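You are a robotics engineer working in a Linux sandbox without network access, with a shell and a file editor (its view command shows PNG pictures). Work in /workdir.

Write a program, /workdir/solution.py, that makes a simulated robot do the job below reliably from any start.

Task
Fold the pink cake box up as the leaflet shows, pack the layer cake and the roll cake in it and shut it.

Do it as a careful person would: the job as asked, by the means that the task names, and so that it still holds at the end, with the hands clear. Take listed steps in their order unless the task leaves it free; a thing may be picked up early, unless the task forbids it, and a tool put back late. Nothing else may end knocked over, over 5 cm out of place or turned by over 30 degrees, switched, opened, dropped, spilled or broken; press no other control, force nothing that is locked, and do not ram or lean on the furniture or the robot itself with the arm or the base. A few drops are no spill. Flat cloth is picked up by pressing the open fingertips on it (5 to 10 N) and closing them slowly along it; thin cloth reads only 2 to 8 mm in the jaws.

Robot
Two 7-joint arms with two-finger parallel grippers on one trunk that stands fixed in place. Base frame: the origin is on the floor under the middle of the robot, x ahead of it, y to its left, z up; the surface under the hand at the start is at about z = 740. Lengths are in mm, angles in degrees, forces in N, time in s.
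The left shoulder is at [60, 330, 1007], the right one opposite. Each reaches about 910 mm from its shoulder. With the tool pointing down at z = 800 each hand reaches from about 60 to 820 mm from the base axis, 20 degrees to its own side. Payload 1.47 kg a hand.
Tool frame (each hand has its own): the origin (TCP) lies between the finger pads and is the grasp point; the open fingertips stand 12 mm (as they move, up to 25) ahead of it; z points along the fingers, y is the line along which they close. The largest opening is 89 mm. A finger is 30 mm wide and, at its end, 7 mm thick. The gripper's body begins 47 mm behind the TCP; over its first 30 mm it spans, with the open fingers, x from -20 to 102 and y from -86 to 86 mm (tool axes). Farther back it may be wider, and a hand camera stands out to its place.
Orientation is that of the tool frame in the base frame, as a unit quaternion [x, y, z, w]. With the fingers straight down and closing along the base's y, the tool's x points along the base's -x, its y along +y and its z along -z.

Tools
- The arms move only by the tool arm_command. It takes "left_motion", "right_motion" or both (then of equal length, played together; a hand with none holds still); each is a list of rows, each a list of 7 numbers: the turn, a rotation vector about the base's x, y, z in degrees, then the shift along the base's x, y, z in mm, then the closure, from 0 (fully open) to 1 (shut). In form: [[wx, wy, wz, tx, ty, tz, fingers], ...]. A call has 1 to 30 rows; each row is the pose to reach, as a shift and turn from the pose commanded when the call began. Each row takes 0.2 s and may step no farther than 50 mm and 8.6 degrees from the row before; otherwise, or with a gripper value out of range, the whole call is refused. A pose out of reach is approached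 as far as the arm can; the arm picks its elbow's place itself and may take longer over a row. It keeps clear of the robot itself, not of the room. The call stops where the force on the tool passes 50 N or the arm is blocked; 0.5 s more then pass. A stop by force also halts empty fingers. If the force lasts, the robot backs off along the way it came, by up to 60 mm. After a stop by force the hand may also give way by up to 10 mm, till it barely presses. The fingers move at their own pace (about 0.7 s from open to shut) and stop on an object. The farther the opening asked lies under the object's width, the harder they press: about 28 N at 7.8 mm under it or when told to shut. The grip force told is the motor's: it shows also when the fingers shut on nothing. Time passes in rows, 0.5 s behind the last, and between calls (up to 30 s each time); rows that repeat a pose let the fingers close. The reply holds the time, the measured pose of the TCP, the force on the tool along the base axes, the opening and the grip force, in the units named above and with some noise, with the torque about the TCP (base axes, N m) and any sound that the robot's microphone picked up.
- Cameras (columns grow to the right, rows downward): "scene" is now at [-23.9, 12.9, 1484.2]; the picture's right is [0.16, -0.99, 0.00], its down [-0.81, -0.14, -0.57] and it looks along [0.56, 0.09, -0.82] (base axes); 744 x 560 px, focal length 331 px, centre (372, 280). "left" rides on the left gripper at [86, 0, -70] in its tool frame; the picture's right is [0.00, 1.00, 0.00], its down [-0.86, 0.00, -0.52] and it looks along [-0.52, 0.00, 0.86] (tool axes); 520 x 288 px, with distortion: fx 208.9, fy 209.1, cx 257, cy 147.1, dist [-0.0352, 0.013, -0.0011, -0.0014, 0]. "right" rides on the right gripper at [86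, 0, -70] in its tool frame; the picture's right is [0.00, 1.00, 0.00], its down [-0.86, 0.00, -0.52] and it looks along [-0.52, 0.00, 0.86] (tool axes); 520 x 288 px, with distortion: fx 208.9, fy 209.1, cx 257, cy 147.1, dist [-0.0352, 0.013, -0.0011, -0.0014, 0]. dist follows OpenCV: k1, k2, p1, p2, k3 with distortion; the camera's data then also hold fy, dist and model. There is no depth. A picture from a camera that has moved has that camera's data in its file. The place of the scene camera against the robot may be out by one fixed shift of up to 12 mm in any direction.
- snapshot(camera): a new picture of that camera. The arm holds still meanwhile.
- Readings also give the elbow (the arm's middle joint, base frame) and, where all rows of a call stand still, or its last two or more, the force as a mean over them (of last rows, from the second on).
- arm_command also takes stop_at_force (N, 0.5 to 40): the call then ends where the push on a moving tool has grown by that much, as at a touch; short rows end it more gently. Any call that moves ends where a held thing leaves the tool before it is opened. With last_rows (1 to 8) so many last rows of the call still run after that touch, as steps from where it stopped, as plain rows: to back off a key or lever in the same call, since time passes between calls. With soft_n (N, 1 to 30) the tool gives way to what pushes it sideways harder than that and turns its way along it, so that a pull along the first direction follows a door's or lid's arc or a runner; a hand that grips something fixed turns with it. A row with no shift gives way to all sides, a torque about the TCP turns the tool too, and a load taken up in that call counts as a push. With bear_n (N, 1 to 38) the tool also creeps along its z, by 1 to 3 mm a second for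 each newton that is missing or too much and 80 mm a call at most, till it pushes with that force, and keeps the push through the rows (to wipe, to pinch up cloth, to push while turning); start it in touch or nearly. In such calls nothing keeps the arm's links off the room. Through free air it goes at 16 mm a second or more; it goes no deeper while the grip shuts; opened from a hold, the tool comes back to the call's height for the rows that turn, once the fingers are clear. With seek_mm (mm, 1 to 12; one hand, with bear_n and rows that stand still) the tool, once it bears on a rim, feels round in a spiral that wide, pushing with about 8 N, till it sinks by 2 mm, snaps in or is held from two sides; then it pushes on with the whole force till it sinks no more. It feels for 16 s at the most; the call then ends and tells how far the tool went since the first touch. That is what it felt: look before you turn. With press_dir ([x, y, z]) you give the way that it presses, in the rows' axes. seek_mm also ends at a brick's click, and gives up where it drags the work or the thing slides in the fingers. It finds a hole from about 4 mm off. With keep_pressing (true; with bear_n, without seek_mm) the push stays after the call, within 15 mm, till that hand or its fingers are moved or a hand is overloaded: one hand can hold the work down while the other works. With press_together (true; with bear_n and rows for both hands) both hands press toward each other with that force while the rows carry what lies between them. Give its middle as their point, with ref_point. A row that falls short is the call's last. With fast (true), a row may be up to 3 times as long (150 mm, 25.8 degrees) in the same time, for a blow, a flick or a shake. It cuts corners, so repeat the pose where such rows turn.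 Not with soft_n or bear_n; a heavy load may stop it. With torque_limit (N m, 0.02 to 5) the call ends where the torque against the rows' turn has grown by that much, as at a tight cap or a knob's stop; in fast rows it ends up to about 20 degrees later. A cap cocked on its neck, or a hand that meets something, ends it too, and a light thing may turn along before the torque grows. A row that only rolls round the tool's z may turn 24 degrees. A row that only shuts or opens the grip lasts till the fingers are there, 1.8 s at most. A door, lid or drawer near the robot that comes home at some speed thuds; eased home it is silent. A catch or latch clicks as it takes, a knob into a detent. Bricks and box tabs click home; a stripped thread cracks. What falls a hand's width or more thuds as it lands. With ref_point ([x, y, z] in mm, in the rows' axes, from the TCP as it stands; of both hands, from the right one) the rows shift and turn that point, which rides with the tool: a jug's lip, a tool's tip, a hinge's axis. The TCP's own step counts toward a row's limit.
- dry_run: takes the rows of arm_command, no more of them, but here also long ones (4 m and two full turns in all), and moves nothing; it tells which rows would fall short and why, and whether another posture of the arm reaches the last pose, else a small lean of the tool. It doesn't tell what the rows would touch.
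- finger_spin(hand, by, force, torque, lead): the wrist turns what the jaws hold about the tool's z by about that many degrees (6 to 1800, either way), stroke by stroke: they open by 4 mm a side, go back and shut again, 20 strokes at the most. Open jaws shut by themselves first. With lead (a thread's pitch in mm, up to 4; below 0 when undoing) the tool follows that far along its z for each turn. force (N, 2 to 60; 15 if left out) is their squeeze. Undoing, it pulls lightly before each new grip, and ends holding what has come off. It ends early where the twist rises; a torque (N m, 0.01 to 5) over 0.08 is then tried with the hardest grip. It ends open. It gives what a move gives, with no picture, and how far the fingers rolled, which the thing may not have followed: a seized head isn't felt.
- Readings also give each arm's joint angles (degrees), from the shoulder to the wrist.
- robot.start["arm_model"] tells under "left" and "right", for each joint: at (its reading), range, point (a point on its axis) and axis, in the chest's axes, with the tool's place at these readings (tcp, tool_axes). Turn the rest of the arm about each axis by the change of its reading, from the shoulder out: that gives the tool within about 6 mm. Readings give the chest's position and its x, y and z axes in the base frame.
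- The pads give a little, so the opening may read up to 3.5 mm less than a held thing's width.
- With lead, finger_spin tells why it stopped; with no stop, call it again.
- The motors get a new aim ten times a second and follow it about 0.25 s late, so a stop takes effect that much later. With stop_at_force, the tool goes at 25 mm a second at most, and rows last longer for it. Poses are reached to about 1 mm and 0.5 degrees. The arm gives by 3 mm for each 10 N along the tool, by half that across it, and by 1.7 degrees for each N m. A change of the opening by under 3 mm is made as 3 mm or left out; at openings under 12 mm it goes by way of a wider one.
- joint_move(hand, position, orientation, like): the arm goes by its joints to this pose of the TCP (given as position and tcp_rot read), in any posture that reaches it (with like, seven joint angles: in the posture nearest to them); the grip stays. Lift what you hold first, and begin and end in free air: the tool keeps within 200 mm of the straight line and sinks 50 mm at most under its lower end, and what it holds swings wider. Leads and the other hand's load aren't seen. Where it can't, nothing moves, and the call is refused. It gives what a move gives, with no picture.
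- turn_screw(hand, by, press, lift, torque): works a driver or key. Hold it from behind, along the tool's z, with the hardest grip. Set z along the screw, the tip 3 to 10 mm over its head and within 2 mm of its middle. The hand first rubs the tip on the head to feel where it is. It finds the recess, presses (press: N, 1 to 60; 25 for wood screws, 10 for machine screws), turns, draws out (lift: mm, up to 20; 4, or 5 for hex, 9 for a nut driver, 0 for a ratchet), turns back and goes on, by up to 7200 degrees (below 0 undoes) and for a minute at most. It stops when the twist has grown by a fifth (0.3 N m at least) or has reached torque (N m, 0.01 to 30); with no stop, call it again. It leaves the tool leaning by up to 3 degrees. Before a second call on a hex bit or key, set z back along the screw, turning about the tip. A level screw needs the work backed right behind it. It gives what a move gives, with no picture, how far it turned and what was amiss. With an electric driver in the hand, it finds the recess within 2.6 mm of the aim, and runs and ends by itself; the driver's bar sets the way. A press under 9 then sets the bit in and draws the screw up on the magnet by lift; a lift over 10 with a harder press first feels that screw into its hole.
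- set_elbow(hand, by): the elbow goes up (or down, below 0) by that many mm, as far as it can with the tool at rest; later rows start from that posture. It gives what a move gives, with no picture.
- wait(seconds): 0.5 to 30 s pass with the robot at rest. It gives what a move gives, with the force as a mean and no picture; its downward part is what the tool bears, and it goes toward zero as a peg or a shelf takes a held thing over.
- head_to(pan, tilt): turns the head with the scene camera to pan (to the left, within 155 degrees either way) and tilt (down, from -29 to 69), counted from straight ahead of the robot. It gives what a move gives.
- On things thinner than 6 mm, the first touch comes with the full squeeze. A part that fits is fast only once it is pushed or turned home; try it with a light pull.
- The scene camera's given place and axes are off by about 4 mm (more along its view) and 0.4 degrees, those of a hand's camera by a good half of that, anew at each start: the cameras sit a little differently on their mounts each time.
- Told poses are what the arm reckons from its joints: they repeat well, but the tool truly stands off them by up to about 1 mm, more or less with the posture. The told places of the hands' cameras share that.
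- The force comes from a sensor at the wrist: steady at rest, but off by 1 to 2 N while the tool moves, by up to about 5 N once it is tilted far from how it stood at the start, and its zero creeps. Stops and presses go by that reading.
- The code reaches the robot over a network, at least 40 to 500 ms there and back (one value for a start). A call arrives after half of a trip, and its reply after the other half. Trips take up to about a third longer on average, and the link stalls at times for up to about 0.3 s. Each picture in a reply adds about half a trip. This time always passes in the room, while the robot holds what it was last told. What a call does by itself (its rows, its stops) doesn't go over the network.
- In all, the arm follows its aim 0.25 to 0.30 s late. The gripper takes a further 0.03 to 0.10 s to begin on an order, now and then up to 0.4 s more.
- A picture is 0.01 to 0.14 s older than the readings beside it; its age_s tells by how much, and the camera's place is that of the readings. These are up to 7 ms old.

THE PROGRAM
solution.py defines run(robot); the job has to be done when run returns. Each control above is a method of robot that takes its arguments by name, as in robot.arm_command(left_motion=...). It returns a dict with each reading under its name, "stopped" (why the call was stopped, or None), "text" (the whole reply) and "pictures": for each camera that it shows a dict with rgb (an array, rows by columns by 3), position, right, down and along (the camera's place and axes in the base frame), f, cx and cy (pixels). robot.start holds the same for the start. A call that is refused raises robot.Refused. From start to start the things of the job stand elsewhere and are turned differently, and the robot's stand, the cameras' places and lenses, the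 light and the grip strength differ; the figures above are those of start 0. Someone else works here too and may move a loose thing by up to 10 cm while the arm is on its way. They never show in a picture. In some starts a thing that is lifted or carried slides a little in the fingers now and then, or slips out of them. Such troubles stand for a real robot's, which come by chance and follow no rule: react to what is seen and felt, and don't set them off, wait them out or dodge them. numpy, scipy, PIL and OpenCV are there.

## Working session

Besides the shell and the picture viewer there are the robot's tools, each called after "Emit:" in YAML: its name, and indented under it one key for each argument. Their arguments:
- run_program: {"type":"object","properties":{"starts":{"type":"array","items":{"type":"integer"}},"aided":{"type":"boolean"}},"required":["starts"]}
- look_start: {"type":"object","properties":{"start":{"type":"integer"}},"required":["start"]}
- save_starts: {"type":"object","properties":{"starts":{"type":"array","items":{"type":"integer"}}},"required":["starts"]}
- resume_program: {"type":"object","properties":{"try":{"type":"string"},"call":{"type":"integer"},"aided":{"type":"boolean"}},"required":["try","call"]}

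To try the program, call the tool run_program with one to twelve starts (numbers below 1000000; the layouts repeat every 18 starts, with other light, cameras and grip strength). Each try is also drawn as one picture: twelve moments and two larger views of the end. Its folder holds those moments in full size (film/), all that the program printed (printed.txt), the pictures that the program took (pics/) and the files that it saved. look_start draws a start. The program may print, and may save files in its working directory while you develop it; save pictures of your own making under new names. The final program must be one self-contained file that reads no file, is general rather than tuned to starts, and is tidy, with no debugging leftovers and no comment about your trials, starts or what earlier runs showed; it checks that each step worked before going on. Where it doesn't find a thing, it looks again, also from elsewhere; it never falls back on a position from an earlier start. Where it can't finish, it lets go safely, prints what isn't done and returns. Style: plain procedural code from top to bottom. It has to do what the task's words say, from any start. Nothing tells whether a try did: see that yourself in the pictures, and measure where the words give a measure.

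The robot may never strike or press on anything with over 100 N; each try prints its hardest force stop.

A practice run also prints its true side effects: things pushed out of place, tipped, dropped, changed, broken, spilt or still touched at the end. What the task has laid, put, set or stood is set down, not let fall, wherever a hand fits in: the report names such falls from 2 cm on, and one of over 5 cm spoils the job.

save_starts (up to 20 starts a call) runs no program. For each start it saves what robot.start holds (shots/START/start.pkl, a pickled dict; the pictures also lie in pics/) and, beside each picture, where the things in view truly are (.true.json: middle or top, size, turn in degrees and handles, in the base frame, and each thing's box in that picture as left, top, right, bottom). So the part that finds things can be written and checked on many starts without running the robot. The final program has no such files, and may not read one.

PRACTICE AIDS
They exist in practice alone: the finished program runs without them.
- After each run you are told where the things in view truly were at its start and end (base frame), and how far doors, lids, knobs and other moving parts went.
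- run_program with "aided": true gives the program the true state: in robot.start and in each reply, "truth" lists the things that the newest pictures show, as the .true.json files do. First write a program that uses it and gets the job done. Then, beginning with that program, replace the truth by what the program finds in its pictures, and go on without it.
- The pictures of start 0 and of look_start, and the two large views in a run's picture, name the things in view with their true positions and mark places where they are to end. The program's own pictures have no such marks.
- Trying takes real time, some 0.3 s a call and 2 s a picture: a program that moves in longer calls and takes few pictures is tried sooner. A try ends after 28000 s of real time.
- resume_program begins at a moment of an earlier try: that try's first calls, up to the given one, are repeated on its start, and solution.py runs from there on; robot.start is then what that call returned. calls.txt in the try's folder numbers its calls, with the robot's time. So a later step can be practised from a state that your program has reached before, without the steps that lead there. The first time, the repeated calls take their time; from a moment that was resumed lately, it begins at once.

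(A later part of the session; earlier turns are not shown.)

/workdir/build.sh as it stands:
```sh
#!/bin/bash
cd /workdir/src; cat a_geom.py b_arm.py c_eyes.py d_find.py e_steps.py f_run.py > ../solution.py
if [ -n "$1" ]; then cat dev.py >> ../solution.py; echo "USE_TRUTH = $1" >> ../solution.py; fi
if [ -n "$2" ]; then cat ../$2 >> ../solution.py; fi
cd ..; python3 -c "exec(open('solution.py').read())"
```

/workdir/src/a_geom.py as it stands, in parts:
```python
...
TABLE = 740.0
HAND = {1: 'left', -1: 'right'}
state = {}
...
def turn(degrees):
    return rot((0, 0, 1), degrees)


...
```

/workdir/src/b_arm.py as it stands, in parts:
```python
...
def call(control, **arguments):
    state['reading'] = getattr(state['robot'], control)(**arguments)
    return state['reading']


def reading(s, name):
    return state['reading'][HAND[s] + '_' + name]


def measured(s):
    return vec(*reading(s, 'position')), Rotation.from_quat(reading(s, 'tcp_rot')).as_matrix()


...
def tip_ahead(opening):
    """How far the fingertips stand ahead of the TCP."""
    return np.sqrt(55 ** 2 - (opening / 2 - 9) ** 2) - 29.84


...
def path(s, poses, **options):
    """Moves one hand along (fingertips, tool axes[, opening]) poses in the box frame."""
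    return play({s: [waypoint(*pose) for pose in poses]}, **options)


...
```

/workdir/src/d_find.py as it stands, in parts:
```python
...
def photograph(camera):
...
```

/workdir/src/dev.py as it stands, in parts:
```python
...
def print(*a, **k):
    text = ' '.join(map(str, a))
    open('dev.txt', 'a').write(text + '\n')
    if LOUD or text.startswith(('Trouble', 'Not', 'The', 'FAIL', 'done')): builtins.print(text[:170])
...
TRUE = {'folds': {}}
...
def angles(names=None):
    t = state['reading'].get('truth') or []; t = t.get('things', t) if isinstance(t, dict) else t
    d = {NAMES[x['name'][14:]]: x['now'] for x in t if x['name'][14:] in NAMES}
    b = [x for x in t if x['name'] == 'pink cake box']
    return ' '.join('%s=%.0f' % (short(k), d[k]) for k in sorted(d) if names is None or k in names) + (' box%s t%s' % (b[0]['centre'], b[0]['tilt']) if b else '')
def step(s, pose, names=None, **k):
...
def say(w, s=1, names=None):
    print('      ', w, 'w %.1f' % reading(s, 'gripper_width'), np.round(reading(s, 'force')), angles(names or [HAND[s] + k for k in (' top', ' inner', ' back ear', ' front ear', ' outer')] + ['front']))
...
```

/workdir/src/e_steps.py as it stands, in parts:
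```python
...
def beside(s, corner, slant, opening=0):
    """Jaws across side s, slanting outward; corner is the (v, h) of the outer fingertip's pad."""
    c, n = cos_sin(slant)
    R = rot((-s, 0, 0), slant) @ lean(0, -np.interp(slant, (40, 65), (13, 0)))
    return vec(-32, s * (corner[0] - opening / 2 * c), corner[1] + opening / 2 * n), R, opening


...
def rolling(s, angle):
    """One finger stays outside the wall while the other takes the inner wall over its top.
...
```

Emit:
resume_program:
  try: "083_start10"
  call: 248
  aided: true

```text
start 10: the program ran to its end; ended at 723 s after 13 calls; force stops 0; side effects: none; picture: runs/110_start10/film.png
truly, at the start (base frame, mm): pink cake box middle [459.0, -34.0, 741.0], turned -64.0 degrees; layer cake middle [636.0, 352.0, 769.0], turned -112.0 degrees; pink cake box inside top [463.0, -32.0, 742.0], turned -64.0 degrees; roll cake middle [673.0, -283.0, 769.0], turned 68.0 degrees; pink cake box left inner wall middle [377.0, 134.0, 741.0], turned to 0.0 degrees (shut 90.0, open 0.0); pink cake box left wall top middle [391.0, 107.0, 741.0], turned to 0.0 degrees (shut 90.0, open 0.0); pink cake box left back ear middle [488.0, 115.0, 741.0], turned to 0.0 degrees (shut 90.0, open 0.0); pink cake box left outer wall middle [404.0, 78.0, 741.0], turned to 0.0 degrees (shut 90.0, open 0.0); pink cake box left lid wing middle [579.0, 146.0, 741.0], turned to 0.0 degrees (shut 90.0, open 0.0); pink cake box left front ear middle [324.0, 36.0, 741.0], turned to -0.0 degrees (shut 90.0, open 0.0); pink cake box back wall middle [542.0, 6.0, 741.0], turned to -0.0 degrees (shut 90.0, open 0.0); pink cake box lid middle [624.0, 46.0, 741.0], turned to 0.0 degrees (shut 90.0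, open 0.0); pink cake box front wall middle [376.0, -74.0, 741.0], turned to 0.0 degrees (shut 90.0, open 0.0); black work board middle [636.0, 352.0, 746.0], turned -112.0 degrees; pink cake box tuck flap middle [704.0, 85.0, 741.0], turned to -0.0 degrees (shut 90.0, open 0.0); pink cake box right back ear middle [594.0, -104.0, 741.0], turned to 0.0 degrees (shut 90.0, open 0.0)
truly, at the end (base frame, mm): pink cake box middle [435.0, 0.0, 741.0], turned -89.0 degrees; layer cake middle [476.0, 6.0, 759.0], turned -89.0 degrees; pink cake box inside top [439.0, 0.0, 742.0], turned -89.0 degrees; roll cake middle [414.0, 5.0, 759.0], turned 91.0 degrees; pink cake box left wall top middle [434.0, 93.0, 799.0], turned to 83.2 degrees (shut 90.0, open 0.0); pink cake box lid middle [435.0, 0.0, 797.0], turned to 90.6 degrees (shut 90.0, open 0.0); pink cake box left back ear middle [468.0, 94.0, 768.0], turned to 89.6 degrees (shut 90.0, open 0.0); pink cake box left lid wing middle [432.0, 86.0, 775.0], turned to 92.6 degrees (shut 90.0, open 0.0); pink cake box back wall middle [498.0, 1.0, 770.0], turned to 91.3 degrees (shut 90.0, open 0.0); pink cake box left inner wall middle [434.0, 90.0, 771.0], turned to 96.1 degrees (shut 90.0, open 0.0); pink cake box left outer wall middle [434.0, 96.0, 770.0], turned to 89.6 degrees (shut 90.0, open 0.0); pink cake box right wall top middle [437.0, -94.0, 799.0], turned to 88.9 degrees (shut 90.0, open 0.0); pink cake box tuck flap middle [373.0, -2.0, 769.0], turned to 89.0 degrees (shut 90.0, open 0.0); pink cake box front wall middle [371.0, -2.0, 770.0], turned to 89.0 degrees (shut 90.0, open 0.0); pink cake box right lid wing middle [435.0, -85.0, 775.0], turned to 98.4 degrees (shut 90.0, open 0.0); pink cake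 box right outer wall middle [437.0, -96.0, 770.0], turned to 89.5 degrees (shut 90.0, open 0.0)
truly, parts that move: pink cake box left inner wall turns from 90 (shut) to 0 (open) degrees: 0 at the start, 0 to 96.2 on the way, 96.1 at the end; pink cake box left wall top turns from 90 (shut) to 0 (open) degrees: 0 at the start, 0 to 83.2 on the way, 83.2 at the end; pink cake box left back ear turns from 90 (shut) to 0 (open) degrees: 0 at the start, 0 to 89.6 on the way, 89.6 at the end; pink cake box left outer wall turns from 90 (shut) to 0 (open) degrees: 0 at the start, 0 to 89.6 on the way, 89.6 at the end; pink cake box left lid wing turns from 90 (shut) to 0 (open) degrees: 0 at the start, 0 to 92.6 on the way, 92.6 at the end; pink cake box left front ear turns from 90 (shut) to 0 (open) degrees: -0 at the start, -0 to 89.6 on the way, 89.6 at the end; pink cake box back wall turns from 90 (shut) to 0 (open) degrees: -0 at the start, -0 to 91.3 on the way, 91.3 at the end; pink cake box lid turns from 90 (shut) to 0 (open) degrees: 0 at the start, -0.9 to 90.6 on the way, 90.6 at the end
[434.4   0.6   0.6] None
right [-74.  -0.  32.] [ 2.  0. -1.] back=87 front=87 box[438.0, -1.0, 741.0] t0
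left [129.   1.  42.] [ 0.  0. -0.] back=87 front=87 lid=-0 box[438.0, -1.0, 741.0] t0
left [81.  1. 48.] [ 3. -0.  2.] back=91 front=91 lid=59 tuck=33 box[428.0, -1.0, 741.0] t0
right [-63.  -1. 157.] [ 2.  0. -1.] back=91 lid=60 tuck=36 box[427.0, -1.0, 741.0] t0
right [-54.   1.  97.] [-7. -0.  3.] back=91 front=91 lid=65 tuck=106 box[435.0, 0.0, 741.0] t0
right [-74.  -0.  75.] [ 2. -0. -1.] back=91 front=90 lid=82 tuck=96 box[436.0, -1.0, 741.0] t0
right [-135.   -2.   60.] [ 2. -0. -1.] back=91 front=90 lid=82 tuck=96 box[436.0, -1.0, 741.0] t0
left [86.  1. 60.] [2. 0. 3.] back=91 front=89 lid=91 tuck=89 box[436.0, -1.0, 741.0] t0
left [ 85.   2. 110.] [ 0.  0. -0.] back=91 front=89 lid=91 tuck=89 box[435.0, 0.0, 741.0] t0
left [ 58.  60. 170.] [-0.  0. -0.] back=91 front=89 lid=91 tuck=89 box[435.0, 0.0, 741.0] t0
right [-141.   -1.  230.] [ 2. -0. -0.] back=91 front=89 lid=91 tuck=89 box[435.0, 0.0, 741.0] t0
```

```bash
cd /workdir && ./build.sh False && diff runs/083_start10/solution.py solution.py | head -120; ls runs/083_start10/film
```

```text
126a127,130
> def grip_force(s):
>     return np.mean([call('wait', seconds=0.5)[HAND[s] + '_gripper_force'] for _ in range(3)])
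> 
> 
128c132
<     return reading(s, 'gripper_force') > 0.7 and reading(s, 'gripper_width') > 25
---
>     return reading(s, 'gripper_width') > 20 and grip_force(s) > 0.6
858,859c862,882
< GRIP_OPENING = {'layer cake': 35.3, 'roll cake': 36}
< TIPS_ABOVE_FOOT = {'layer cake': 9, 'roll cake': 13}
---
> GRIP_NEEDED = {'layer cake': 2.1, 'roll cake': 1.4}
> TIPS_ABOVE_FOOT = {'layer cake': 6, 'roll cake': 11}
> 
> 
> def squeeze(s, name):
>     """Grips a cake between the open fingers without crushing it.
> 
>     The jaws' drive may press on past the opening asked. So the cake gets light squeezes first, and one that the drive
>     has deepened enough is kept. Only a drive that keeps to the opening asked is told to grip firmly.
>     """
>     position, R, _ = state[s]
>     light = CAKE_SIZE[1] - 4.4
>     for last in [False] * 7 + [True]:
>         play({s: [(position, R, 47)]}, hold=2)
>         play({s: [(position, R, light - 5 * last)]}, hold=6)
>         force, deepened = grip_force(s), reading(s, 'gripper_width') < light - 0.5
>         if deepened and force > GRIP_NEEDED[name]:
>             return
>         if force < (GRIP_NEEDED[name] - 0.2 if deepened else 0.6):
>             light -= 1
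>     raise RuntimeError('the fingers do not feel the ' + name)
863c886
<     """Comes down on a cake, looking again on the way, and grips it too gently to dent it."""
---
>     """Comes down on a cake, looking again on the way, and grips it."""
882,889c905,907
<     foot, opening = BOARD_HEIGHT if tips_height(s) > 6 else 0, GRIP_OPENING[name]
<     for _ in range(3):
<         play({s: [over(foot + TIPS_ABOVE_FOOT[name], 47)]}, hold=3)
<         play({s: [over(foot + TIPS_ABOVE_FOOT[name] + 0.5, opening)]}, hold=4)
<         if reading(s, 'gripper_force') > 1.9:
<             return
<         opening -= 2
<     raise RuntimeError('the fingers do not feel the ' + name)
---
>     foot = BOARD_HEIGHT if tips_height(s) > 6 else 0
>     play({s: [over(foot + TIPS_ABOVE_FOOT[name], 47)]})
>     squeeze(s, name)
1102c1120
<     return filled > WELL_SEEN and folded('lid', 85)
---
>     return filled > WELL_SEEN and folded('lid', 89)
1191a1210,1212
> _gf = grip_force
> def grip_force(s):
>     f = _gf(s); print('        F %.1f at %.1f/%.1f' % (f, reading(s, 'gripper_width'), state[s][2])); return f
00_0s.png
01_58s.png
02_122s.png
03_269s.png
04_385s.png
05_559s.png
06_609s.png
07_685s.png
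08_752s.png
09_903s.png
10_983s.png
11_1008s.png
```

```bash
cd /workdir && cat > x1.py <<'E'
_play = play
def play(paths, **k):
    r = _play(paths, **k); s = list(paths)[-1]
    p, R = measured(s); tip = (p + R[:, 2] * tip_ahead(0) - (*state['pose'][:2], TABLE)) @ turn(state['pose'][2])
    print(HAND[s], tip.round(), np.round(reading(s, 'force')), angles(['lid', 'tuck', 'front', 'back'])); return r
def shut_lid():
    for i in range(3):
        call('wait', seconds=1); photograph('scene'); print(angles(['lid', 'tuck', 'front', 'back', 'left top']))
    raise Enough
E
python3 rs.py 083_start10 'shut the lid' '' x1.py
```

```text
call 248 t 685.0 after pack the roll cake
```

Emit:
resume_program:
  try: "083_start10"
  call: 262
  aided: true

```text
start 10: the program ran to its end; ended at 731 s after 6 calls; force stops 0; side effects: none; picture: runs/111_start10/film.png
truly, at the start (base frame, mm): pink cake box middle [459.0, -34.0, 741.0], turned -64.0 degrees; layer cake middle [636.0, 352.0, 769.0], turned -112.0 degrees; pink cake box inside top [463.0, -32.0, 742.0], turned -64.0 degrees; roll cake middle [673.0, -283.0, 769.0], turned 68.0 degrees; pink cake box left inner wall middle [377.0, 134.0, 741.0], turned to 0.0 degrees (shut 90.0, open 0.0); pink cake box left wall top middle [391.0, 107.0, 741.0], turned to 0.0 degrees (shut 90.0, open 0.0); pink cake box left back ear middle [488.0, 115.0, 741.0], turned to 0.0 degrees (shut 90.0, open 0.0); pink cake box left outer wall middle [404.0, 78.0, 741.0], turned to 0.0 degrees (shut 90.0, open 0.0); pink cake box left lid wing middle [579.0, 146.0, 741.0], turned to 0.0 degrees (shut 90.0, open 0.0); pink cake box left front ear middle [324.0, 36.0, 741.0], turned to -0.0 degrees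 (shut 90.0, open 0.0); pink cake box back wall middle [542.0, 6.0, 741.0], turned to -0.0 degrees (shut 90.0, open 0.0); pink cake box lid middle [624.0, 46.0, 741.0], turned to 0.0 degrees (shut 90.0, open 0.0); pink cake box front wall middle [376.0, -74.0, 741.0], turned to 0.0 degrees (shut 90.0, open 0.0); black work board middle [636.0, 352.0, 746.0], turned -112.0 degrees; pink cake box tuck flap middle [704.0, 85.0, 741.0], turned to -0.0 degrees (shut 90.0, open 0.0); pink cake box right back ear middle [594.0, -104.0, 741.0], turned to 0.0 degrees (shut 90.0, open 0.0)
truly, at the end (base frame, mm): pink cake box middle [435.0, 0.0, 741.0], turned -89.0 degrees; layer cake middle [476.0, 6.0, 759.0], turned -89.0 degrees; pink cake box inside top [439.0, 0.0, 742.0], turned -89.0 degrees; roll cake middle [414.0, 5.0, 759.0], turned 90.0 degrees; pink cake box lid middle [447.0, 0.0, 836.0], turned to 52.1 degrees (shut 90.0, open 0.0); pink cake box left lid wing middle [431.0, 86.0, 820.0], turned to 92.8 degrees (shut 90.0, open 0.0); pink cake box tuck flap middle [371.0, -1.0, 870.0], turned to 42.8 degrees (shut 90.0, open 0.0); pink cake box left wall top middle [434.0, 94.0, 800.0], turned to 74.1 degrees (shut 90.0, open 0.0); pink cake box left back ear middle [468.0, 94.0, 768.0], turned to 89.6 degrees (shut 90.0, open 0.0); pink cake box left inner wall middle [434.0, 84.0, 773.0], turned to 91.4 degrees (shut 90.0, open 0.0); pink cake box back wall middle [498.0, 0.0, 770.0], turned to 91.3 degrees (shut 90.0, open 0.0); pink cake box left outer wall middle [434.0, 96.0, 770.0], turned to 89.0 degrees (shut 90.0, open 0.0); pink cake box right lid wing middle [433.0, -85.0, 820.0], turned to 98.3 degrees (shut 90.0, open 0.0); pink cake box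 right wall top middle [436.0, -94.0, 799.0], turned to 88.9 degrees (shut 90.0, open 0.0); pink cake box front wall middle [371.0, -1.0, 770.0], turned to 90.0 degrees (shut 90.0, open 0.0); pink cake box right outer wall middle [436.0, -96.0, 770.0], turned to 89.5 degrees (shut 90.0, open 0.0)
truly, parts that move: pink cake box left inner wall turns from 90 (shut) to 0 (open) degrees: 0 at the start, 0 to 96.2 on the way, 91.4 at the end; pink cake box left wall top turns from 90 (shut) to 0 (open) degrees: 0 at the start, 0 to 83.1 on the way, 74.1 at the end; pink cake box left back ear turns from 90 (shut) to 0 (open) degrees: 0 at the start, 0 to 89.6 on the way, 89.6 at the end; pink cake box left outer wall turns from 90 (shut) to 0 (open) degrees: 0 at the start, 0 to 89.6 on the way, 89 at the end; pink cake box left lid wing turns from 90 (shut) to 0 (open) degrees: 0 at the start, 0 to 102.5 on the way, 92.8 at the end; pink cake box left front ear turns from 90 (shut) to 0 (open) degrees: -0 at the start, -0 to 89.6 on the way, 89.6 at the end; pink cake box back wall turns from 90 (shut) to 0 (open) degrees: -0 at the start, -0 to 91.3 on the way, 91.3 at the end; pink cake box lid turns from 90 (shut) to 0 (open) degrees: 0 at the start, -0.9 to 87.3 on the way, 52.1 at the end
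back=91 front=90 LT=74 lid=52 tuck=43 box[435.0, 0.0, 741.0] t0
back=91 front=90 LT=74 lid=52 tuck=43 box[435.0, 0.0, 741.0] t0
back=91 front=90 LT=74 lid=52 tuck=43 box[435.0, 0.0, 741.0] t0
```

```bash
cd /workdir && cat > x1.py <<'E'
_play = play
def play(paths, **k):
    r = _play(paths, **k); s = list(paths)[-1]
    p, R = measured(s); tip = (p + R[:, 2] * tip_ahead(0) - (*state['pose'][:2], TABLE)) @ turn(state['pose'][2])
    print(HAND[s], tip.round(), np.round(reading(s, 'force')), angles(['lid', 'tuck', 'front', 'back', 'left top', 'left inner', 'left wing'])); return r
_shut = shut_lid
def shut_lid():
    print(state['pose']); photograph('scene'); print(TRUE['pose'])
    _shut()
    raise Enough
E
python3 rs.py 083_start15 'shut the lid' '' x1.py
```

```text
call 275 t 800.1 after pack the roll cake
```

Emit:
resume_program:
  try: "083_start15"
  call: 275
  aided: true

```text
start 15: the program ran to its end; ended at 856 s after 18 calls; force stops 0; side effects: none; picture: runs/112_start15/film.png
truly, at the start (base frame, mm): pink cake box middle [395.0, -30.0, 741.0], turned -79.0 degrees; layer cake middle [528.0, 333.0, 769.0], turned 39.0 degrees; pink cake box inside top [399.0, -29.0, 742.0], turned -79.0 degrees; roll cake middle [599.0, -320.0, 769.0], turned 43.0 degrees; pink cake box right inner wall middle [432.0, -213.0, 741.0], turned to 0.0 degrees (shut 90.0, open 0.0); pink cake box right wall top middle [426.0, -183.0, 741.0], turned to 0.0 degrees (shut 90.0, open 0.0); pink cake box right outer wall middle [420.0, -152.0, 741.0], turned to 0.0 degrees (shut 90.0, open 0.0); pink cake box right back ear middle [508.0, -131.0, 741.0], turned to 0.0 degrees (shut 90.0, open 0.0); red work board middle [599.0, -320.0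, 746.0], turned 43.0 degrees; pink cake box right front ear middle [330.0, -167.0, 741.0], turned to -0.0 degrees (shut 90.0, open 0.0); pink cake box left inner wall middle [358.0, 154.0, 741.0], turned to 0.0 degrees (shut 90.0, open 0.0); pink cake box left back ear middle [460.0, 108.0, 741.0], turned to 0.0 degrees (shut 90.0, open 0.0); pink cake box left wall top middle [364.0, 123.0, 741.0], turned to 0.0 degrees (shut 90.0, open 0.0); pink cake box left outer wall middle [370.0, 93.0, 741.0], turned to 0.0 degrees (shut 90.0, open 0.0); pink cake box right lid wing middle [599.0, -100.0, 741.0], turned to 0.0 degrees (shut 90.0, open 0.0); pink cake box left lid wing middle [556.0, 114.0, 741.0], turned to 0.0 degrees (shut 90.0, open 0.0)
truly, at the end (base frame, mm): pink cake box middle [444.0, -3.0, 741.0], turned -94.0 degrees; layer cake middle [482.0, -1.0, 759.0], turned -95.0 degrees; pink cake box inside top [448.0, -4.0, 742.0], turned -94.0 degrees; roll cake middle [422.0, 3.0, 759.0], turned 86.0 degrees; pink cake box tuck flap middle [375.0, 1.0, 861.0], turned to 42.3 degrees (shut 90.0, open 0.0); pink cake box lid middle [453.0, -4.0, 832.0], turned to 56.5 degrees (shut 90.0, open 0.0); pink cake box right lid wing middle [435.0, -87.0, 815.0], turned to 100.4 degrees (shut 90.0, open 0.0); pink cake box left lid wing middle [445.0, 83.0, 815.0], turned to 92.3 degrees (shut 90.0, open 0.0); pink cake box front wall middle [381.0, 0.0, 770.0], turned to 91.3 degrees (shut 90.0, open 0.0); pink cake box right wall top middle [438.0, -97.0, 799.0], turned to 88.8 degrees (shut 90.0, open 0.0); pink cake box left wall top middle [450.0, 90.0, 799.0], turned to 81.2 degrees (shut 90.0, open 0.0); pink cake box right front ear middle [404.0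, -95.0, 768.0], turned to 89.6 degrees (shut 90.0, open 0.0); pink cake box left front ear middle [415.0, 92.0, 768.0], turned to 89.6 degrees (shut 90.0, open 0.0); pink cake box left inner wall middle [450.0, 87.0, 771.0], turned to 98.0 degrees (shut 90.0, open 0.0); pink cake box right inner wall middle [438.0, -94.0, 770.0], turned to 90.5 degrees (shut 90.0, open 0.0); pink cake box right outer wall middle [438.0, -99.0, 770.0], turned to 89.6 degrees (shut 90.0, open 0.0)
truly, parts that move: pink cake box right inner wall turns from 90 (shut) to 0 (open) degrees: 0 at the start, 0 to 106.9 on the way, 90.5 at the end; pink cake box right wall top turns from 90 (shut) to 0 (open) degrees: 0 at the start, -0.2 to 103 on the way, 88.8 at the end; pink cake box right outer wall turns from 90 (shut) to 0 (open) degrees: 0 at the start, 0 to 90.5 on the way, 89.6 at the end; pink cake box right back ear turns from 90 (shut) to 0 (open) degrees: 0 at the start, -3.1 to 165.3 on the way, 89.6 at the end; pink cake box right front ear turns from 90 (shut) to 0 (open) degrees: -0 at the start, -14.7 to 166.9 on the way, 89.6 at the end; pink cake box left inner wall turns from 90 (shut) to 0 (open) degrees: 0 at the start, 0 to 107.5 on the way, 98 at the end; pink cake box left back ear turns from 90 (shut) to 0 (open) degrees: 0 at the start, -1.2 to 160.2 on the way, 89.6 at the end; pink cake box left wall top turns from 90 (shut) to 0 (open) degrees: 0 at the start, -0.1 to 100.6 on the way, 81.2 at the end
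[441.8  -3.4  -3.5]
[442.  -6.  -3.]
left [-73.   1.  31.] [ 2. -2. -1.] back=87 front=89 LI=98 LT=81 box[442.0, -6.0, 741.0] t0
right [130.  -1.  42.] [ 1.  0. -1.] back=87 front=89 LI=98 LT=81 LW=92 lid=-1 box[442.0, -6.0, 741.0] t0
right [82.  1. 49.] [3. 1. 2.] back=91 front=91 LI=98 LT=81 LW=92 lid=60 tuck=33 box[435.0, -3.0, 741.0] t0
left [-63.   1. 157.] [ 1. -2. -1.] back=91 LI=98 LT=81 LW=92 lid=61 tuck=35 box[435.0, -3.0, 741.0] t0
left [-55.  -1.  96.] [-9. -0.  4.] back=91 front=91 LI=98 LT=81 LW=92 lid=66 tuck=99 box[443.0, -4.0, 741.0] t0
left [-74.   0.  74.] [ 2. -2. -1.] back=91 front=91 LI=98 LT=81 LW=92 lid=83 tuck=52 box[444.0, -3.0, 741.0] t0
left [-135.    1.   59.] [ 1. -1. -1.] back=91 front=91 LI=98 LT=81 LW=92 lid=83 tuck=52 box[444.0, -3.0, 741.0] t0
right [87.  1. 63.] [ 2. -4.  9.] back=91 front=91 LI=98 LT=81 LW=92 lid=88 tuck=47 box[444.0, -3.0, 741.0] t0
right [ 87.   0. 113.] [ 0. -2.  0.] back=91 front=91 LI=98 LT=81 LW=92 lid=53 tuck=46 box[444.0, -3.0, 741.0] t0
right [ 59. -60. 171.] [ 1.  0. -1.] back=91 front=91 LW=92 lid=53 tuck=46 box[444.0, -3.0, 741.0] t0
left [-141.    1.  229.] [ 1. -1. -1.] back=91 front=91 LT=81 LW=92 lid=53 tuck=46 box[444.0, -3.0, 741.0] t0
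right [-45.  -0.  85.] [ 1.  0. -0.] front=91 LI=98 LT=81 LW=92 lid=77 tuck=46 box[444.0, -3.0, 741.0] t0
right [-45.  -0.  63.] [1. 0. 0.] front=91 LI=98 LT=81 LW=92 lid=88 tuck=42 box[444.0, -3.0, 741.0] t0
right [-45.  -1. 172.] [ 1.  0. -1.] front=91 LI=98 LT=81 LW=92 lid=56 tuck=42 box[444.0, -3.0, 741.0] t0
```

```bash
cd /workdir && cat > x1.py <<'E'
def roll_inner_wall(s):
    path(s, [beside(s, (98, 46), 80, opening) for opening in (0, 17, 34, 34)]); say('open', s)
    path(s, [rolling(s, t) for t in range(15, 146, 5)]); say(145, s)
    call('wait', seconds=10); say('wait', s)
    path(s, [rolling(s, t) for t in (150, 155, 160)]); say(160, s)
    path(s, [beside(s, (93.5, 13), 0)], hold=4); say('squeeze', s)
    path(s, [beside(s, (98, 14), 0, 10)], hold=5); say(10, s)
    path(s, [beside(s, (105, 16), 0, 24)], hold=3); say(24, s)
    path(s, [beside(s, (105, 72), 0, 24), beside(s, (93, 72), 0)], hold=2); say('above', s)
    unloaded = reading(s, 'force')[2]
    path(s, [beside(s, (93, 64), 0), beside(s, (93, 57.5), 0)], mm=4, hold=8); say('press', s)
    firm = reading(s, 'force')[2] > unloaded + 5
    path(s, [beside(s, (93, 64), 0)], hold=2); say('off', s)
    path(s, [beside(s, (93, 54), 0)], mm=4, hold=8); say('press more', s)
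    path(s, [beside(s, (93, 64), 0)], hold=2); say('off', s)
    raise Enough
E
python3 rs.py 083_start10 'fold the left wall' '' x1.py
```

```text
call 108 t 309.2 after straighten the front wall
```

Emit:
resume_program:
  try: "083_start10"
  call: 108
  aided: true

```text
start 10: the program ran to its end; ended at 379 s after 21 calls; force stops 0; side effects: cake box right front ear is still touched; cake box right back ear is still touched; cake box left roll is still touched; picture: runs/113_start10/film.png
truly, at the start (base frame, mm): pink cake box middle [459.0, -34.0, 741.0], turned -64.0 degrees; layer cake middle [636.0, 352.0, 769.0], turned -112.0 degrees; pink cake box inside top [463.0, -32.0, 742.0], turned -64.0 degrees; roll cake middle [673.0, -283.0, 769.0], turned 68.0 degrees; pink cake box left inner wall middle [377.0, 134.0, 741.0], turned to 0.0 degrees (shut 90.0, open 0.0); pink cake box left wall top middle [391.0, 107.0, 741.0], turned to 0.0 degrees (shut 90.0, open 0.0); pink cake box left back ear middle [488.0, 115.0, 741.0], turned to 0.0 degrees (shut 90.0, open 0.0); pink cake box left outer wall middle [404.0, 78.0, 741.0], turned to 0.0 degrees (shut 90.0, open 0.0); pink cake box left lid wing middle [579.0, 146.0, 741.0], turned to 0.0 degrees (shut 90.0, open 0.0); pink cake box left front ear middle [324.0, 36.0, 741.0], turned to -0.0 degrees (shut 90.0, open 0.0); pink cake box back wall middle [542.0, 6.0, 741.0], turned to -0.0 degrees (shut 90.0, open 0.0); pink cake box lid middle [624.0, 46.0, 741.0], turned to 0.0 degrees (shut 90.0, open 0.0); pink cake box front wall middle [376.0, -74.0, 741.0], turned to 0.0 degrees (shut 90.0, open 0.0); black work board middle [636.0, 352.0, 746.0], turned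 -112.0 degrees; pink cake box tuck flap middle [704.0, 85.0, 741.0], turned to -0.0 degrees (shut 90.0, open 0.0); pink cake box right back ear middle [594.0, -104.0, 741.0], turned to 0.0 degrees (shut 90.0, open 0.0)
truly, at the end (base frame, mm): pink cake box middle [421.0, -1.0, 741.0], turned -91.0 degrees; layer cake middle [636.0, 352.0, 769.0], turned -112.0 degrees; pink cake box inside top [425.0, -1.0, 742.0], turned -91.0 degrees; roll cake middle [673.0, -283.0, 769.0], turned 68.0 degrees; pink cake box right back ear middle [454.0, -95.0, 768.0], turned to 89.7 degrees (shut 90.0, open 0.0); pink cake box right front ear middle [383.0, -94.0, 770.0], turned to 89.7 degrees (shut 90.0, open 0.0); pink cake box right outer wall middle [419.0, -126.0, 741.0], turned to 0.6 degrees (shut 90.0, open 0.0); pink cake box left wall top middle [421.0, 93.0, 799.0], turned to 95.9 degrees (shut 90.0, open 0.0); pink cake box left front ear middle [385.0, 93.0, 770.0], turned to 89.6 degrees (shut 90.0, open 0.0); pink cake box right wall top middle [419.0, -157.0, 742.0], turned to 0.5 degrees (shut 90.0, open 0.0); pink cake box left outer wall middle [421.0, 95.0, 770.0], turned to 89.6 degrees (shut 90.0, open 0.0); pink cake box left inner wall middle [421.0, 90.0, 770.0], turned to 84.0 degrees (shut 90.0, open 0.0); pink cake box left back ear middle [456.0, 92.0, 768.0], turned to 89.6 degrees (shut 90.0, open 0.0); pink cake box right inner wall middle [419.0, -188.0, 742.0], turned to 0.3 degrees (shut 90.0, open 0.0); pink cake box left lid wing middle [483.0, 108.0, 864.0], turned to -1.4 degrees (shut 90.0, open 0.0); pink cake box front wall middle [355.0, 0.0, 770.0], turned to 86.7 degrees (shut 90.0, open 0.0)
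truly, parts that move: pink cake box left inner wall turns from 90 (shut) to 0 (open) degrees: 0 at the start, 0 to 106.6 on the way, 84 at the end; pink cake box left wall top turns from 90 (shut) to 0 (open) degrees: 0 at the start, -0.1 to 103.2 on the way, 95.9 at the end; pink cake box left back ear turns from 90 (shut) to 0 (open) degrees: 0 at the start, -1.2 to 160 on the way, 89.6 at the end; pink cake box left outer wall turns from 90 (shut) to 0 (open) degrees: 0 at the start, -0.8 to 90.6 on the way, 89.6 at the end; pink cake box left lid wing turns from 90 (shut) to 0 (open) degrees: 0 at the start, -2.8 to 0.2 on the way, -1.4 at the end; pink cake box left front ear turns from 90 (shut) to 0 (open) degrees: -0 at the start, -13.9 to 165 on the way, 89.6 at the end; pink cake box back wall turns from 90 (shut) to 0 (open) degrees: -0 at the start, -1.7 to 91.6 on the way, 91.3 at the end; pink cake box lid turns from 90 (shut) to 0 (open) degrees: 0 at the start, -0.6 to 11.8 on the way, 1.4 at the end
       open w 33.9 [0. 1. 0.] LBE=90 LFE=94 LI=4 LO=90 LT=5 box[419.0, -2.0, 741.0] t0
       145 w 30.4 [-0. -1.  1.] front=87 LBE=90 LFE=92 LI=45 LO=90 LT=102 box[420.0, -1.0, 741.0] t0
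       wait w 30.4 [ 0. -1.  1.] front=87 LBE=90 LFE=90 LI=45 LO=90 LT=102 box[420.0, -1.0, 741.0] t0
       160 w 23.4 [ 0. -1.  1.] front=87 LBE=90 LFE=90 LI=58 LO=90 LT=103 box[420.0, -1.0, 741.0] t0
       squeeze w 6.3 [0. 0. 6.] front=87 LBE=90 LFE=90 LI=107 LO=90 LT=74 box[421.0, -1.0, 741.0] t0
       10 w 10.5 [ 0.  0. -0.] front=87 LBE=90 LFE=90 LI=96 LO=90 LT=83 box[421.0, -1.0, 741.0] t0
       24 w 24.5 [ 0.  0. -0.] front=87 LBE=90 LFE=90 LI=96 LO=90 LT=84 box[421.0, -1.0, 741.0] t0
       above w 0.0 [0. 0. 0.] LBE=90 LFE=90 LI=95 LO=90 LT=84 box[421.0, -1.0, 741.0] t0
       press w 0.0 [-7.  6. 21.] front=87 LBE=91 LFE=91 LI=88 LO=90 LT=92 box[421.0, -2.0, 741.0] t0
       off w 0.0 [0. 0. 1.] front=87 LBE=90 LFE=90 LI=88 LO=90 LT=92 box[421.0, -1.0, 741.0] t0
       press more w 0.0 [-11.  10.  34.] front=87 LBE=90 LFE=91 LI=84 LO=91 LT=96 box[422.0, -3.0, 741.0] t0
       off w 0.0 [-0.  0.  0.] front=87 LBE=90 LFE=90 LI=84 LO=90 LT=96 box[421.0, -1.0, 741.0] t0
```

```bash
cd /workdir && sed -n 108,135p runs/083_start10/calls.txt | tr '\n' ';'; cat > x1.py <<'E'
def fold_side(s):
    photograph('scene'); say('now', s)
    B = turn(state['pose'][2]); p, R = measured(s); print(state['pose'], (p + R[:, 2] * tip_ahead(reading(s, 'gripper_width')) - (*TRUE['pose'][:2], TABLE)) @ turn(TRUE['pose'][2]))
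    state[s] = (*measured(s), reading(s, 'gripper_width'))
    path(s, [beside(s, (105, 72), 0, 24), beside(s, (93, 72), 0)], hold=2); say('above', s)
    for h in (62, 61, 60, 59, 58, 57):
        path(s, [beside(s, (93, h), 0)], hold=3); say(h, s)
    path(s, [beside(s, (93, 64), 0)], hold=2); say('off', s)
    raise Enough
E
python3 rs.py 083_start10 'fold the left wall' '' x1.py
```

```text
108 309.5 s snapshot;109 316.9 s arm_command;110 318.4 s arm_command;111 324.2 s arm_command;112 326.6 s arm_command;113 330.5 s arm_command;114 333.6 s arm_command;115 335.4 s arm_command;116 338.3 s arm_command;117 342.4 s arm_command;118 344.3 s arm_command;119 350.8 s arm_command;120 361.5 s wait;121 363.0 s arm_command;122 364.8 s arm_command;123 366.8 s arm_command;124 368.4 s arm_command;125 371.0 s arm_command;126 374.2 s arm_command;127 376.1 s arm_command;128 377.5 s arm_command;129 381.5 s arm_command;130 384.8 s arm_command;131 385.0 s snapshot;132 393.9 s arm_command;133 396.2 s arm_command;134 399.1 s arm_command;135 400.9 s arm_command;call 108 t 309.2 after straighten the front wall
```

Emit:
resume_program:
  try: "083_start10"
  call: 124
  aided: true

```text
start 10: the program ran to its end; ended at 383 s after 9 calls; force stops 0; side effects: cake box right front ear is still touched; cake box right back ear is still touched; cake box left roll is still touched; picture: runs/114_start10/film.png
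truly, at the start (base frame, mm): pink cake box middle [459.0, -34.0, 741.0], turned -64.0 degrees; layer cake middle [636.0, 352.0, 769.0], turned -112.0 degrees; pink cake box inside top [463.0, -32.0, 742.0], turned -64.0 degrees; roll cake middle [673.0, -283.0, 769.0], turned 68.0 degrees; pink cake box left inner wall middle [377.0, 134.0, 741.0], turned to 0.0 degrees (shut 90.0, open 0.0); pink cake box left wall top middle [391.0, 107.0, 741.0], turned to 0.0 degrees (shut 90.0, open 0.0); pink cake box left back ear middle [488.0, 115.0, 741.0], turned to 0.0 degrees (shut 90.0, open 0.0); pink cake box left outer wall middle [404.0, 78.0, 741.0], turned to 0.0 degrees (shut 90.0, open 0.0); pink cake box left lid wing middle [579.0, 146.0, 741.0], turned to 0.0 degrees (shut 90.0, open 0.0); pink cake box left front ear middle [324.0, 36.0, 741.0], turned to -0.0 degrees (shut 90.0, open 0.0); pink cake box back wall middle [542.0, 6.0, 741.0], turned to -0.0 degrees (shut 90.0, open 0.0); pink cake box lid middle [624.0, 46.0, 741.0], turned to 0.0 degrees (shut 90.0, open 0.0); pink cake box front wall middle [376.0, -74.0, 741.0], turned to 0.0 degrees (shut 90.0, open 0.0); black work board middle [636.0, 352.0, 746.0], turned -112.0 degrees; pink cake box tuck flap middle [704.0, 85.0, 741.0], turned to -0.0 degrees (shut 90.0, open 0.0); pink cake box right back ear middle [594.0, -104.0, 741.0], turned to 0.0 degrees (shut 90.0, open 0.0)
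truly, at the end (base frame, mm): pink cake box middle [420.0, -1.0, 741.0], turned -90.0 degrees; layer cake middle [636.0, 352.0, 769.0], turned -112.0 degrees; pink cake box inside top [424.0, -1.0, 742.0], turned -90.0 degrees; roll cake middle [673.0, -283.0, 769.0], turned 68.0 degrees; pink cake box right back ear middle [454.0, -95.0, 768.0], turned to 90.4 degrees (shut 90.0, open 0.0); pink cake box right front ear middle [382.0, -94.0, 770.0], turned to 90.4 degrees (shut 90.0, open 0.0); pink cake box right outer wall middle [419.0, -126.0, 741.0], turned to 0.7 degrees (shut 90.0, open 0.0); pink cake box left wall top middle [421.0, 92.0, 800.0], turned to 74.5 degrees (shut 90.0, open 0.0); pink cake box left front ear middle [384.0, 93.0, 770.0], turned to 89.5 degrees (shut 90.0, open 0.0); pink cake box left inner wall middle [421.0, 90.0, 772.0], turned to 104.6 degrees (shut 90.0, open 0.0); pink cake box right wall top middle [419.0, -158.0, 742.0], turned to 0.7 degrees (shut 90.0, open 0.0); pink cake box left outer wall middle [421.0, 95.0, 770.0], turned to 89.6 degrees (shut 90.0, open 0.0); pink cake box left back ear middle [455.0, 92.0, 768.0], turned to 89.6 degrees (shut 90.0, open 0.0); pink cake box right inner wall middle [418.0, -189.0, 743.0], turned to 0.4 degrees (shut 90.0, open 0.0); pink cake box back wall middle [483.0, -2.0, 770.0], turned to 91.4 degrees (shut 90.0, open 0.0); pink cake box front wall middle [355.0, -1.0, 770.0], turned to 86.9 degrees (shut 90.0, open 0.0)
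truly, parts that move: pink cake box left inner wall turns from 90 (shut) to 0 (open) degrees: 0 at the start, -10.2 to 107.3 on the way, 104.6 at the end; pink cake box left wall top turns from 90 (shut) to 0 (open) degrees: 0 at the start, -12.4 to 102.5 on the way, 74.5 at the end; pink cake box left back ear turns from 90 (shut) to 0 (open) degrees: 0 at the start, 0 to 90.1 on the way, 89.6 at the end; pink cake box left outer wall turns from 90 (shut) to 0 (open) degrees: 0 at the start, 0 to 90.4 on the way, 89.6 at the end; pink cake box left lid wing turns from 90 (shut) to 0 (open) degrees: 0 at the start, -2.8 to 0.1 on the way, -1.3 at the end; pink cake box left front ear turns from 90 (shut) to 0 (open) degrees: -0 at the start, -0 to 93.9 on the way, 89.5 at the end; pink cake box back wall turns from 90 (shut) to 0 (open) degrees: -0 at the start, -0 to 91.7 on the way, 91.4 at the end; pink cake box lid turns from 90 (shut) to 0 (open) degrees: 0 at the start, -0.1 to 2.6 on the way, 1.4 at the end
       now w 24.5 [-0.  0. -0.] front=87 LBE=90 LFE=90 LI=105 LO=90 LT=74 box[420.0, -1.0, 741.0] t0
[419.1  -0.8  -0.4] [-32.   93.9  15.2]
       above w 0.0 [-0.  0.  0.] LBE=90 LFE=90 LI=105 LO=90 LT=74 box[420.0, -1.0, 741.0] t0
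       62 w 0.0 [-3.  3.  8.] LBE=90 LFE=90 LI=104 LO=90 LT=75 box[420.0, -2.0, 741.0] t0
       61 w 0.0 [-2.  3.  9.] LBE=90 LFE=90 LI=104 LO=90 LT=75 box[420.0, -2.0, 741.0] t0
       60 w 0.0 [-4.  5. 15.] LBE=90 LFE=90 LI=104 LO=90 LT=75 box[420.0, -2.0, 741.0] t0
       59 w 0.0 [-6.  7. 20.] LBE=90 LFE=90 LI=103 LO=90 LT=76 box[420.0, -2.0, 741.0] t0
       58 w 0.0 [-6.  7. 19.] LBE=90 LFE=90 LI=103 LO=90 LT=76 box[420.0, -2.0, 741.0] t0
       57 w 0.0 [-8.  9. 24.] LBE=90 LFE=90 LI=103 LO=90 LT=76 box[421.0, -2.0, 741.0] t0
       off w 0.0 [ 0. -0.  0.] LBE=90 LFE=90 LI=105 LO=90 LT=74 box[420.0, -2.0, 741.0] t0
```

```bash
cd /workdir && cat > x1.py <<'E'
def fold_side(s):
    photograph('scene'); say('now', s)
    state[s] = (*measured(s), reading(s, 'gripper_width'))
    path(s, [beside(s, (110, 22), 0, 24)])
    for v, h in zip((112, 113, 114, 115, 116, 117, 116, 115, 114, 113, 110), np.linspace(21, 8, 11)):
        path(s, [beside(s, (v, h), 0, 24)], mm=0.8); say((v - 24, h), s)
    path(s, [beside(s, (105, 16), 0, 24), beside(s, (105, 72), 0, 24), beside(s, (93, 72), 0)], hold=2); say('above', s)
    path(s, [beside(s, (93, 64), 0), beside(s, (93, 57.5), 0)], mm=4, hold=8); say('press', s)
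    path(s, [beside(s, (93, 64), 0)], hold=2); say('off', s)
    raise Enough
E
python3 rs.py 083_start10 'fold the left wall' '' x1.py
```

```text
call 108 t 309.2 after straighten the front wall
```

Emit:
resume_program:
  try: "083_start10"
  call: 124
  aided: true

```text
start 10: the program ran to its end; ended at 393 s after 16 calls; force stops 0; side effects: cake box right front ear is still touched; cake box right back ear is still touched; cake box left roll is still touched; picture: runs/115_start10/film.png
truly, at the start (base frame, mm): pink cake box middle [459.0, -34.0, 741.0], turned -64.0 degrees; layer cake middle [636.0, 352.0, 769.0], turned -112.0 degrees; pink cake box inside top [463.0, -32.0, 742.0], turned -64.0 degrees; roll cake middle [673.0, -283.0, 769.0], turned 68.0 degrees; pink cake box left inner wall middle [377.0, 134.0, 741.0], turned to 0.0 degrees (shut 90.0, open 0.0); pink cake box left wall top middle [391.0, 107.0, 741.0], turned to 0.0 degrees (shut 90.0, open 0.0); pink cake box left back ear middle [488.0, 115.0, 741.0], turned to 0.0 degrees (shut 90.0, open 0.0); pink cake box left outer wall middle [404.0, 78.0, 741.0], turned to 0.0 degrees (shut 90.0, open 0.0); pink cake box left lid wing middle [579.0, 146.0, 741.0], turned to 0.0 degrees (shut 90.0, open 0.0); pink cake box left front ear middle [324.0, 36.0, 741.0], turned to -0.0 degrees (shut 90.0, open 0.0); pink cake box back wall middle [542.0, 6.0, 741.0], turned to -0.0 degrees (shut 90.0, open 0.0); pink cake box lid middle [624.0, 46.0, 741.0], turned to 0.0 degrees (shut 90.0, open 0.0); pink cake box front wall middle [376.0, -74.0, 741.0], turned to 0.0 degrees (shut 90.0, open 0.0); black work board middle [636.0, 352.0, 746.0], turned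 -112.0 degrees; pink cake box tuck flap middle [704.0, 85.0, 741.0], turned to -0.0 degrees (shut 90.0, open 0.0); pink cake box right back ear middle [594.0, -104.0, 741.0], turned to 0.0 degrees (shut 90.0, open 0.0)
truly, at the end (base frame, mm): pink cake box middle [421.0, -1.0, 741.0], turned -91.0 degrees; layer cake middle [636.0, 352.0, 769.0], turned -112.0 degrees; pink cake box inside top [425.0, -1.0, 742.0], turned -91.0 degrees; roll cake middle [673.0, -283.0, 769.0], turned 68.0 degrees; pink cake box right back ear middle [454.0, -95.0, 768.0], turned to 89.9 degrees (shut 90.0, open 0.0); pink cake box right front ear middle [382.0, -94.0, 770.0], turned to 89.8 degrees (shut 90.0, open 0.0); pink cake box right outer wall middle [419.0, -126.0, 741.0], turned to 0.7 degrees (shut 90.0, open 0.0); pink cake box left wall top middle [422.0, 93.0, 800.0], turned to 74.5 degrees (shut 90.0, open 0.0); pink cake box right wall top middle [418.0, -157.0, 742.0], turned to 0.7 degrees (shut 90.0, open 0.0); pink cake box left inner wall middle [422.0, 90.0, 772.0], turned to 104.6 degrees (shut 90.0, open 0.0); pink cake box left outer wall middle [422.0, 95.0, 770.0], turned to 89.6 degrees (shut 90.0, open 0.0); pink cake box left back ear middle [457.0, 92.0, 768.0], turned to 89.6 degrees (shut 90.0, open 0.0); pink cake box right inner wall middle [418.0, -188.0, 743.0], turned to 0.4 degrees (shut 90.0, open 0.0); pink cake box front wall middle [356.0, 0.0, 770.0], turned to 86.9 degrees (shut 90.0, open 0.0); pink cake box back wall middle [484.0, -2.0, 770.0], turned to 91.4 degrees (shut 90.0, open 0.0); pink cake box lid middle [482.0, -2.0, 861.0], turned to -1.0 degrees (shut 90.0, open 0.0)
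truly, parts that move: pink cake box left inner wall turns from 90 (shut) to 0 (open) degrees: 0 at the start, 0 to 105.7 on the way, 104.6 at the end; pink cake box left wall top turns from 90 (shut) to 0 (open) degrees: 0 at the start, 0 to 75.5 on the way, 74.5 at the end; pink cake box left back ear turns from 90 (shut) to 0 (open) degrees: 0 at the start, 0 to 89.6 on the way, 89.6 at the end; pink cake box left outer wall turns from 90 (shut) to 0 (open) degrees: 0 at the start, 0 to 89.8 on the way, 89.6 at the end; pink cake box left lid wing turns from 90 (shut) to 0 (open) degrees: 0 at the start, -1.3 to 0 on the way, -1.3 at the end; pink cake box left front ear turns from 90 (shut) to 0 (open) degrees: -0 at the start, -0 to -0 on the way, -0 at the end; pink cake box back wall turns from 90 (shut) to 0 (open) degrees: -0 at the start, -0 to 91.4 on the way, 91.4 at the end; pink cake box lid turns from 90 (shut) to 0 (open) degrees: 0 at the start, -1 to 0 on the way, -1 at the end
       now w 24.5 [-0.  0. -0.] front=87 LBE=90 LI=105 LO=90 LT=74 box[420.0, -1.0, 741.0] t0
       (88, np.float64(21.0)) w 24.5 [ 0.  0. -0.] front=87 LBE=90 LI=105 LO=90 LT=74 box[420.0, -1.0, 741.0] t0
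       (89, np.float64(19.7)) w 24.5 [0. 0. 0.] front=87 LBE=90 LI=105 LO=90 LT=74 box[420.0, -1.0, 741.0] t0
       (90, np.float64(18.4)) w 24.5 [ 0. -0.  0.] front=87 LBE=90 LI=105 LO=90 LT=74 box[420.0, -1.0, 741.0] t0
       (91, np.float64(17.1)) w 24.5 [ 0. -1.  1.] front=87 LBE=90 LI=106 LO=90 LT=75 box[420.0, -1.0, 741.0] t0
       (92, np.float64(15.8)) w 24.8 [ 0. -2.  1.] front=87 LBE=90 LI=106 LO=90 LT=75 box[420.0, -1.0, 741.0] t0
       (93, np.float64(14.5)) w 24.8 [ 0. -2.  2.] front=87 LBE=90 LI=106 LO=90 LT=75 box[420.0, 0.0, 741.0] t0
       (92, np.float64(13.2)) w 24.5 [-0. -1.  1.] front=87 LBE=90 LI=106 LO=90 LT=74 box[420.0, 0.0, 741.0] t0
       (91, np.float64(11.9)) w 24.5 [ 0. -0. -0.] front=87 LBE=90 LI=105 LO=90 LT=74 box[421.0, 0.0, 741.0] t0
       (90, np.float64(10.6)) w 24.5 [0. 0. 0.] front=87 LBE=90 LI=105 LO=90 LT=74 box[421.0, 0.0, 741.0] t0
       (89, np.float64(9.299999999999999)) w 24.5 [0. 0. 0.] front=87 LBE=90 LI=105 LO=90 LT=74 box[421.0, -1.0, 741.0] t0
       (86, np.float64(8.0)) w 24.5 [-0.  0. -0.] front=87 LBE=90 LI=105 LO=90 LT=74 box[421.0, -1.0, 741.0] t0
       above w 0.0 [-0.  0.  0.] front=87 LBE=90 LI=105 LO=90 LT=74 box[421.0, -1.0, 741.0] t0
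       press w 0.0 [-5.  7. 20.] front=87 LBE=90 LI=104 LO=90 LT=76 box[421.0, -1.0, 741.0] t0
       off w 0.0 [ 0. -1.  1.] front=87 LBE=90 LI=105 LO=90 LT=74 box[421.0, -1.0, 741.0] t0
```

```bash
cd /workdir && sed -i "s/'%s=%.0f' % (short(k), d\[k\]) for k in sorted(d)/'%s=%.1f' % (short(k), d[k]) for k in sorted(d)/" src/dev.py && cat > x1.py <<'E'
def fold_side(s):
    N = ['left outer', 'left top', 'left inner']
    photograph('scene'); say('now', s, N)
    state[s] = (*measured(s), reading(s, 'gripper_width'))
    path(s, [beside(s, (105, 18), 0, 24)])
    path(s, [beside(s, (93.5, 18), 0)], hold=4); say('squeeze', s, N)
    for h in (17, 16, 15, 14, 13, 11):
        path(s, [beside(s, (93.5, h), 0)], hold=1); say(h, s, N)
    path(s, [beside(s, (98, 11), 0, 10)], hold=5); say(10, s, N)
    path(s, [beside(s, (105, 16), 0, 24), beside(s, (105, 72), 0, 24), beside(s, (93, 72), 0)], hold=2); say('above', s, N)
    path(s, [beside(s, (93, 64), 0), beside(s, (93, 57.5), 0)], mm=4, hold=8); say('press', s, N)
    path(s, [beside(s, (93, 64), 0)], hold=2); say('off', s, N)
    raise Enough
E
python3 rs.py 083_start10 'fold the left wall' '' x1.py
```

```text
call 108 t 309.2 after straighten the front wall
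```

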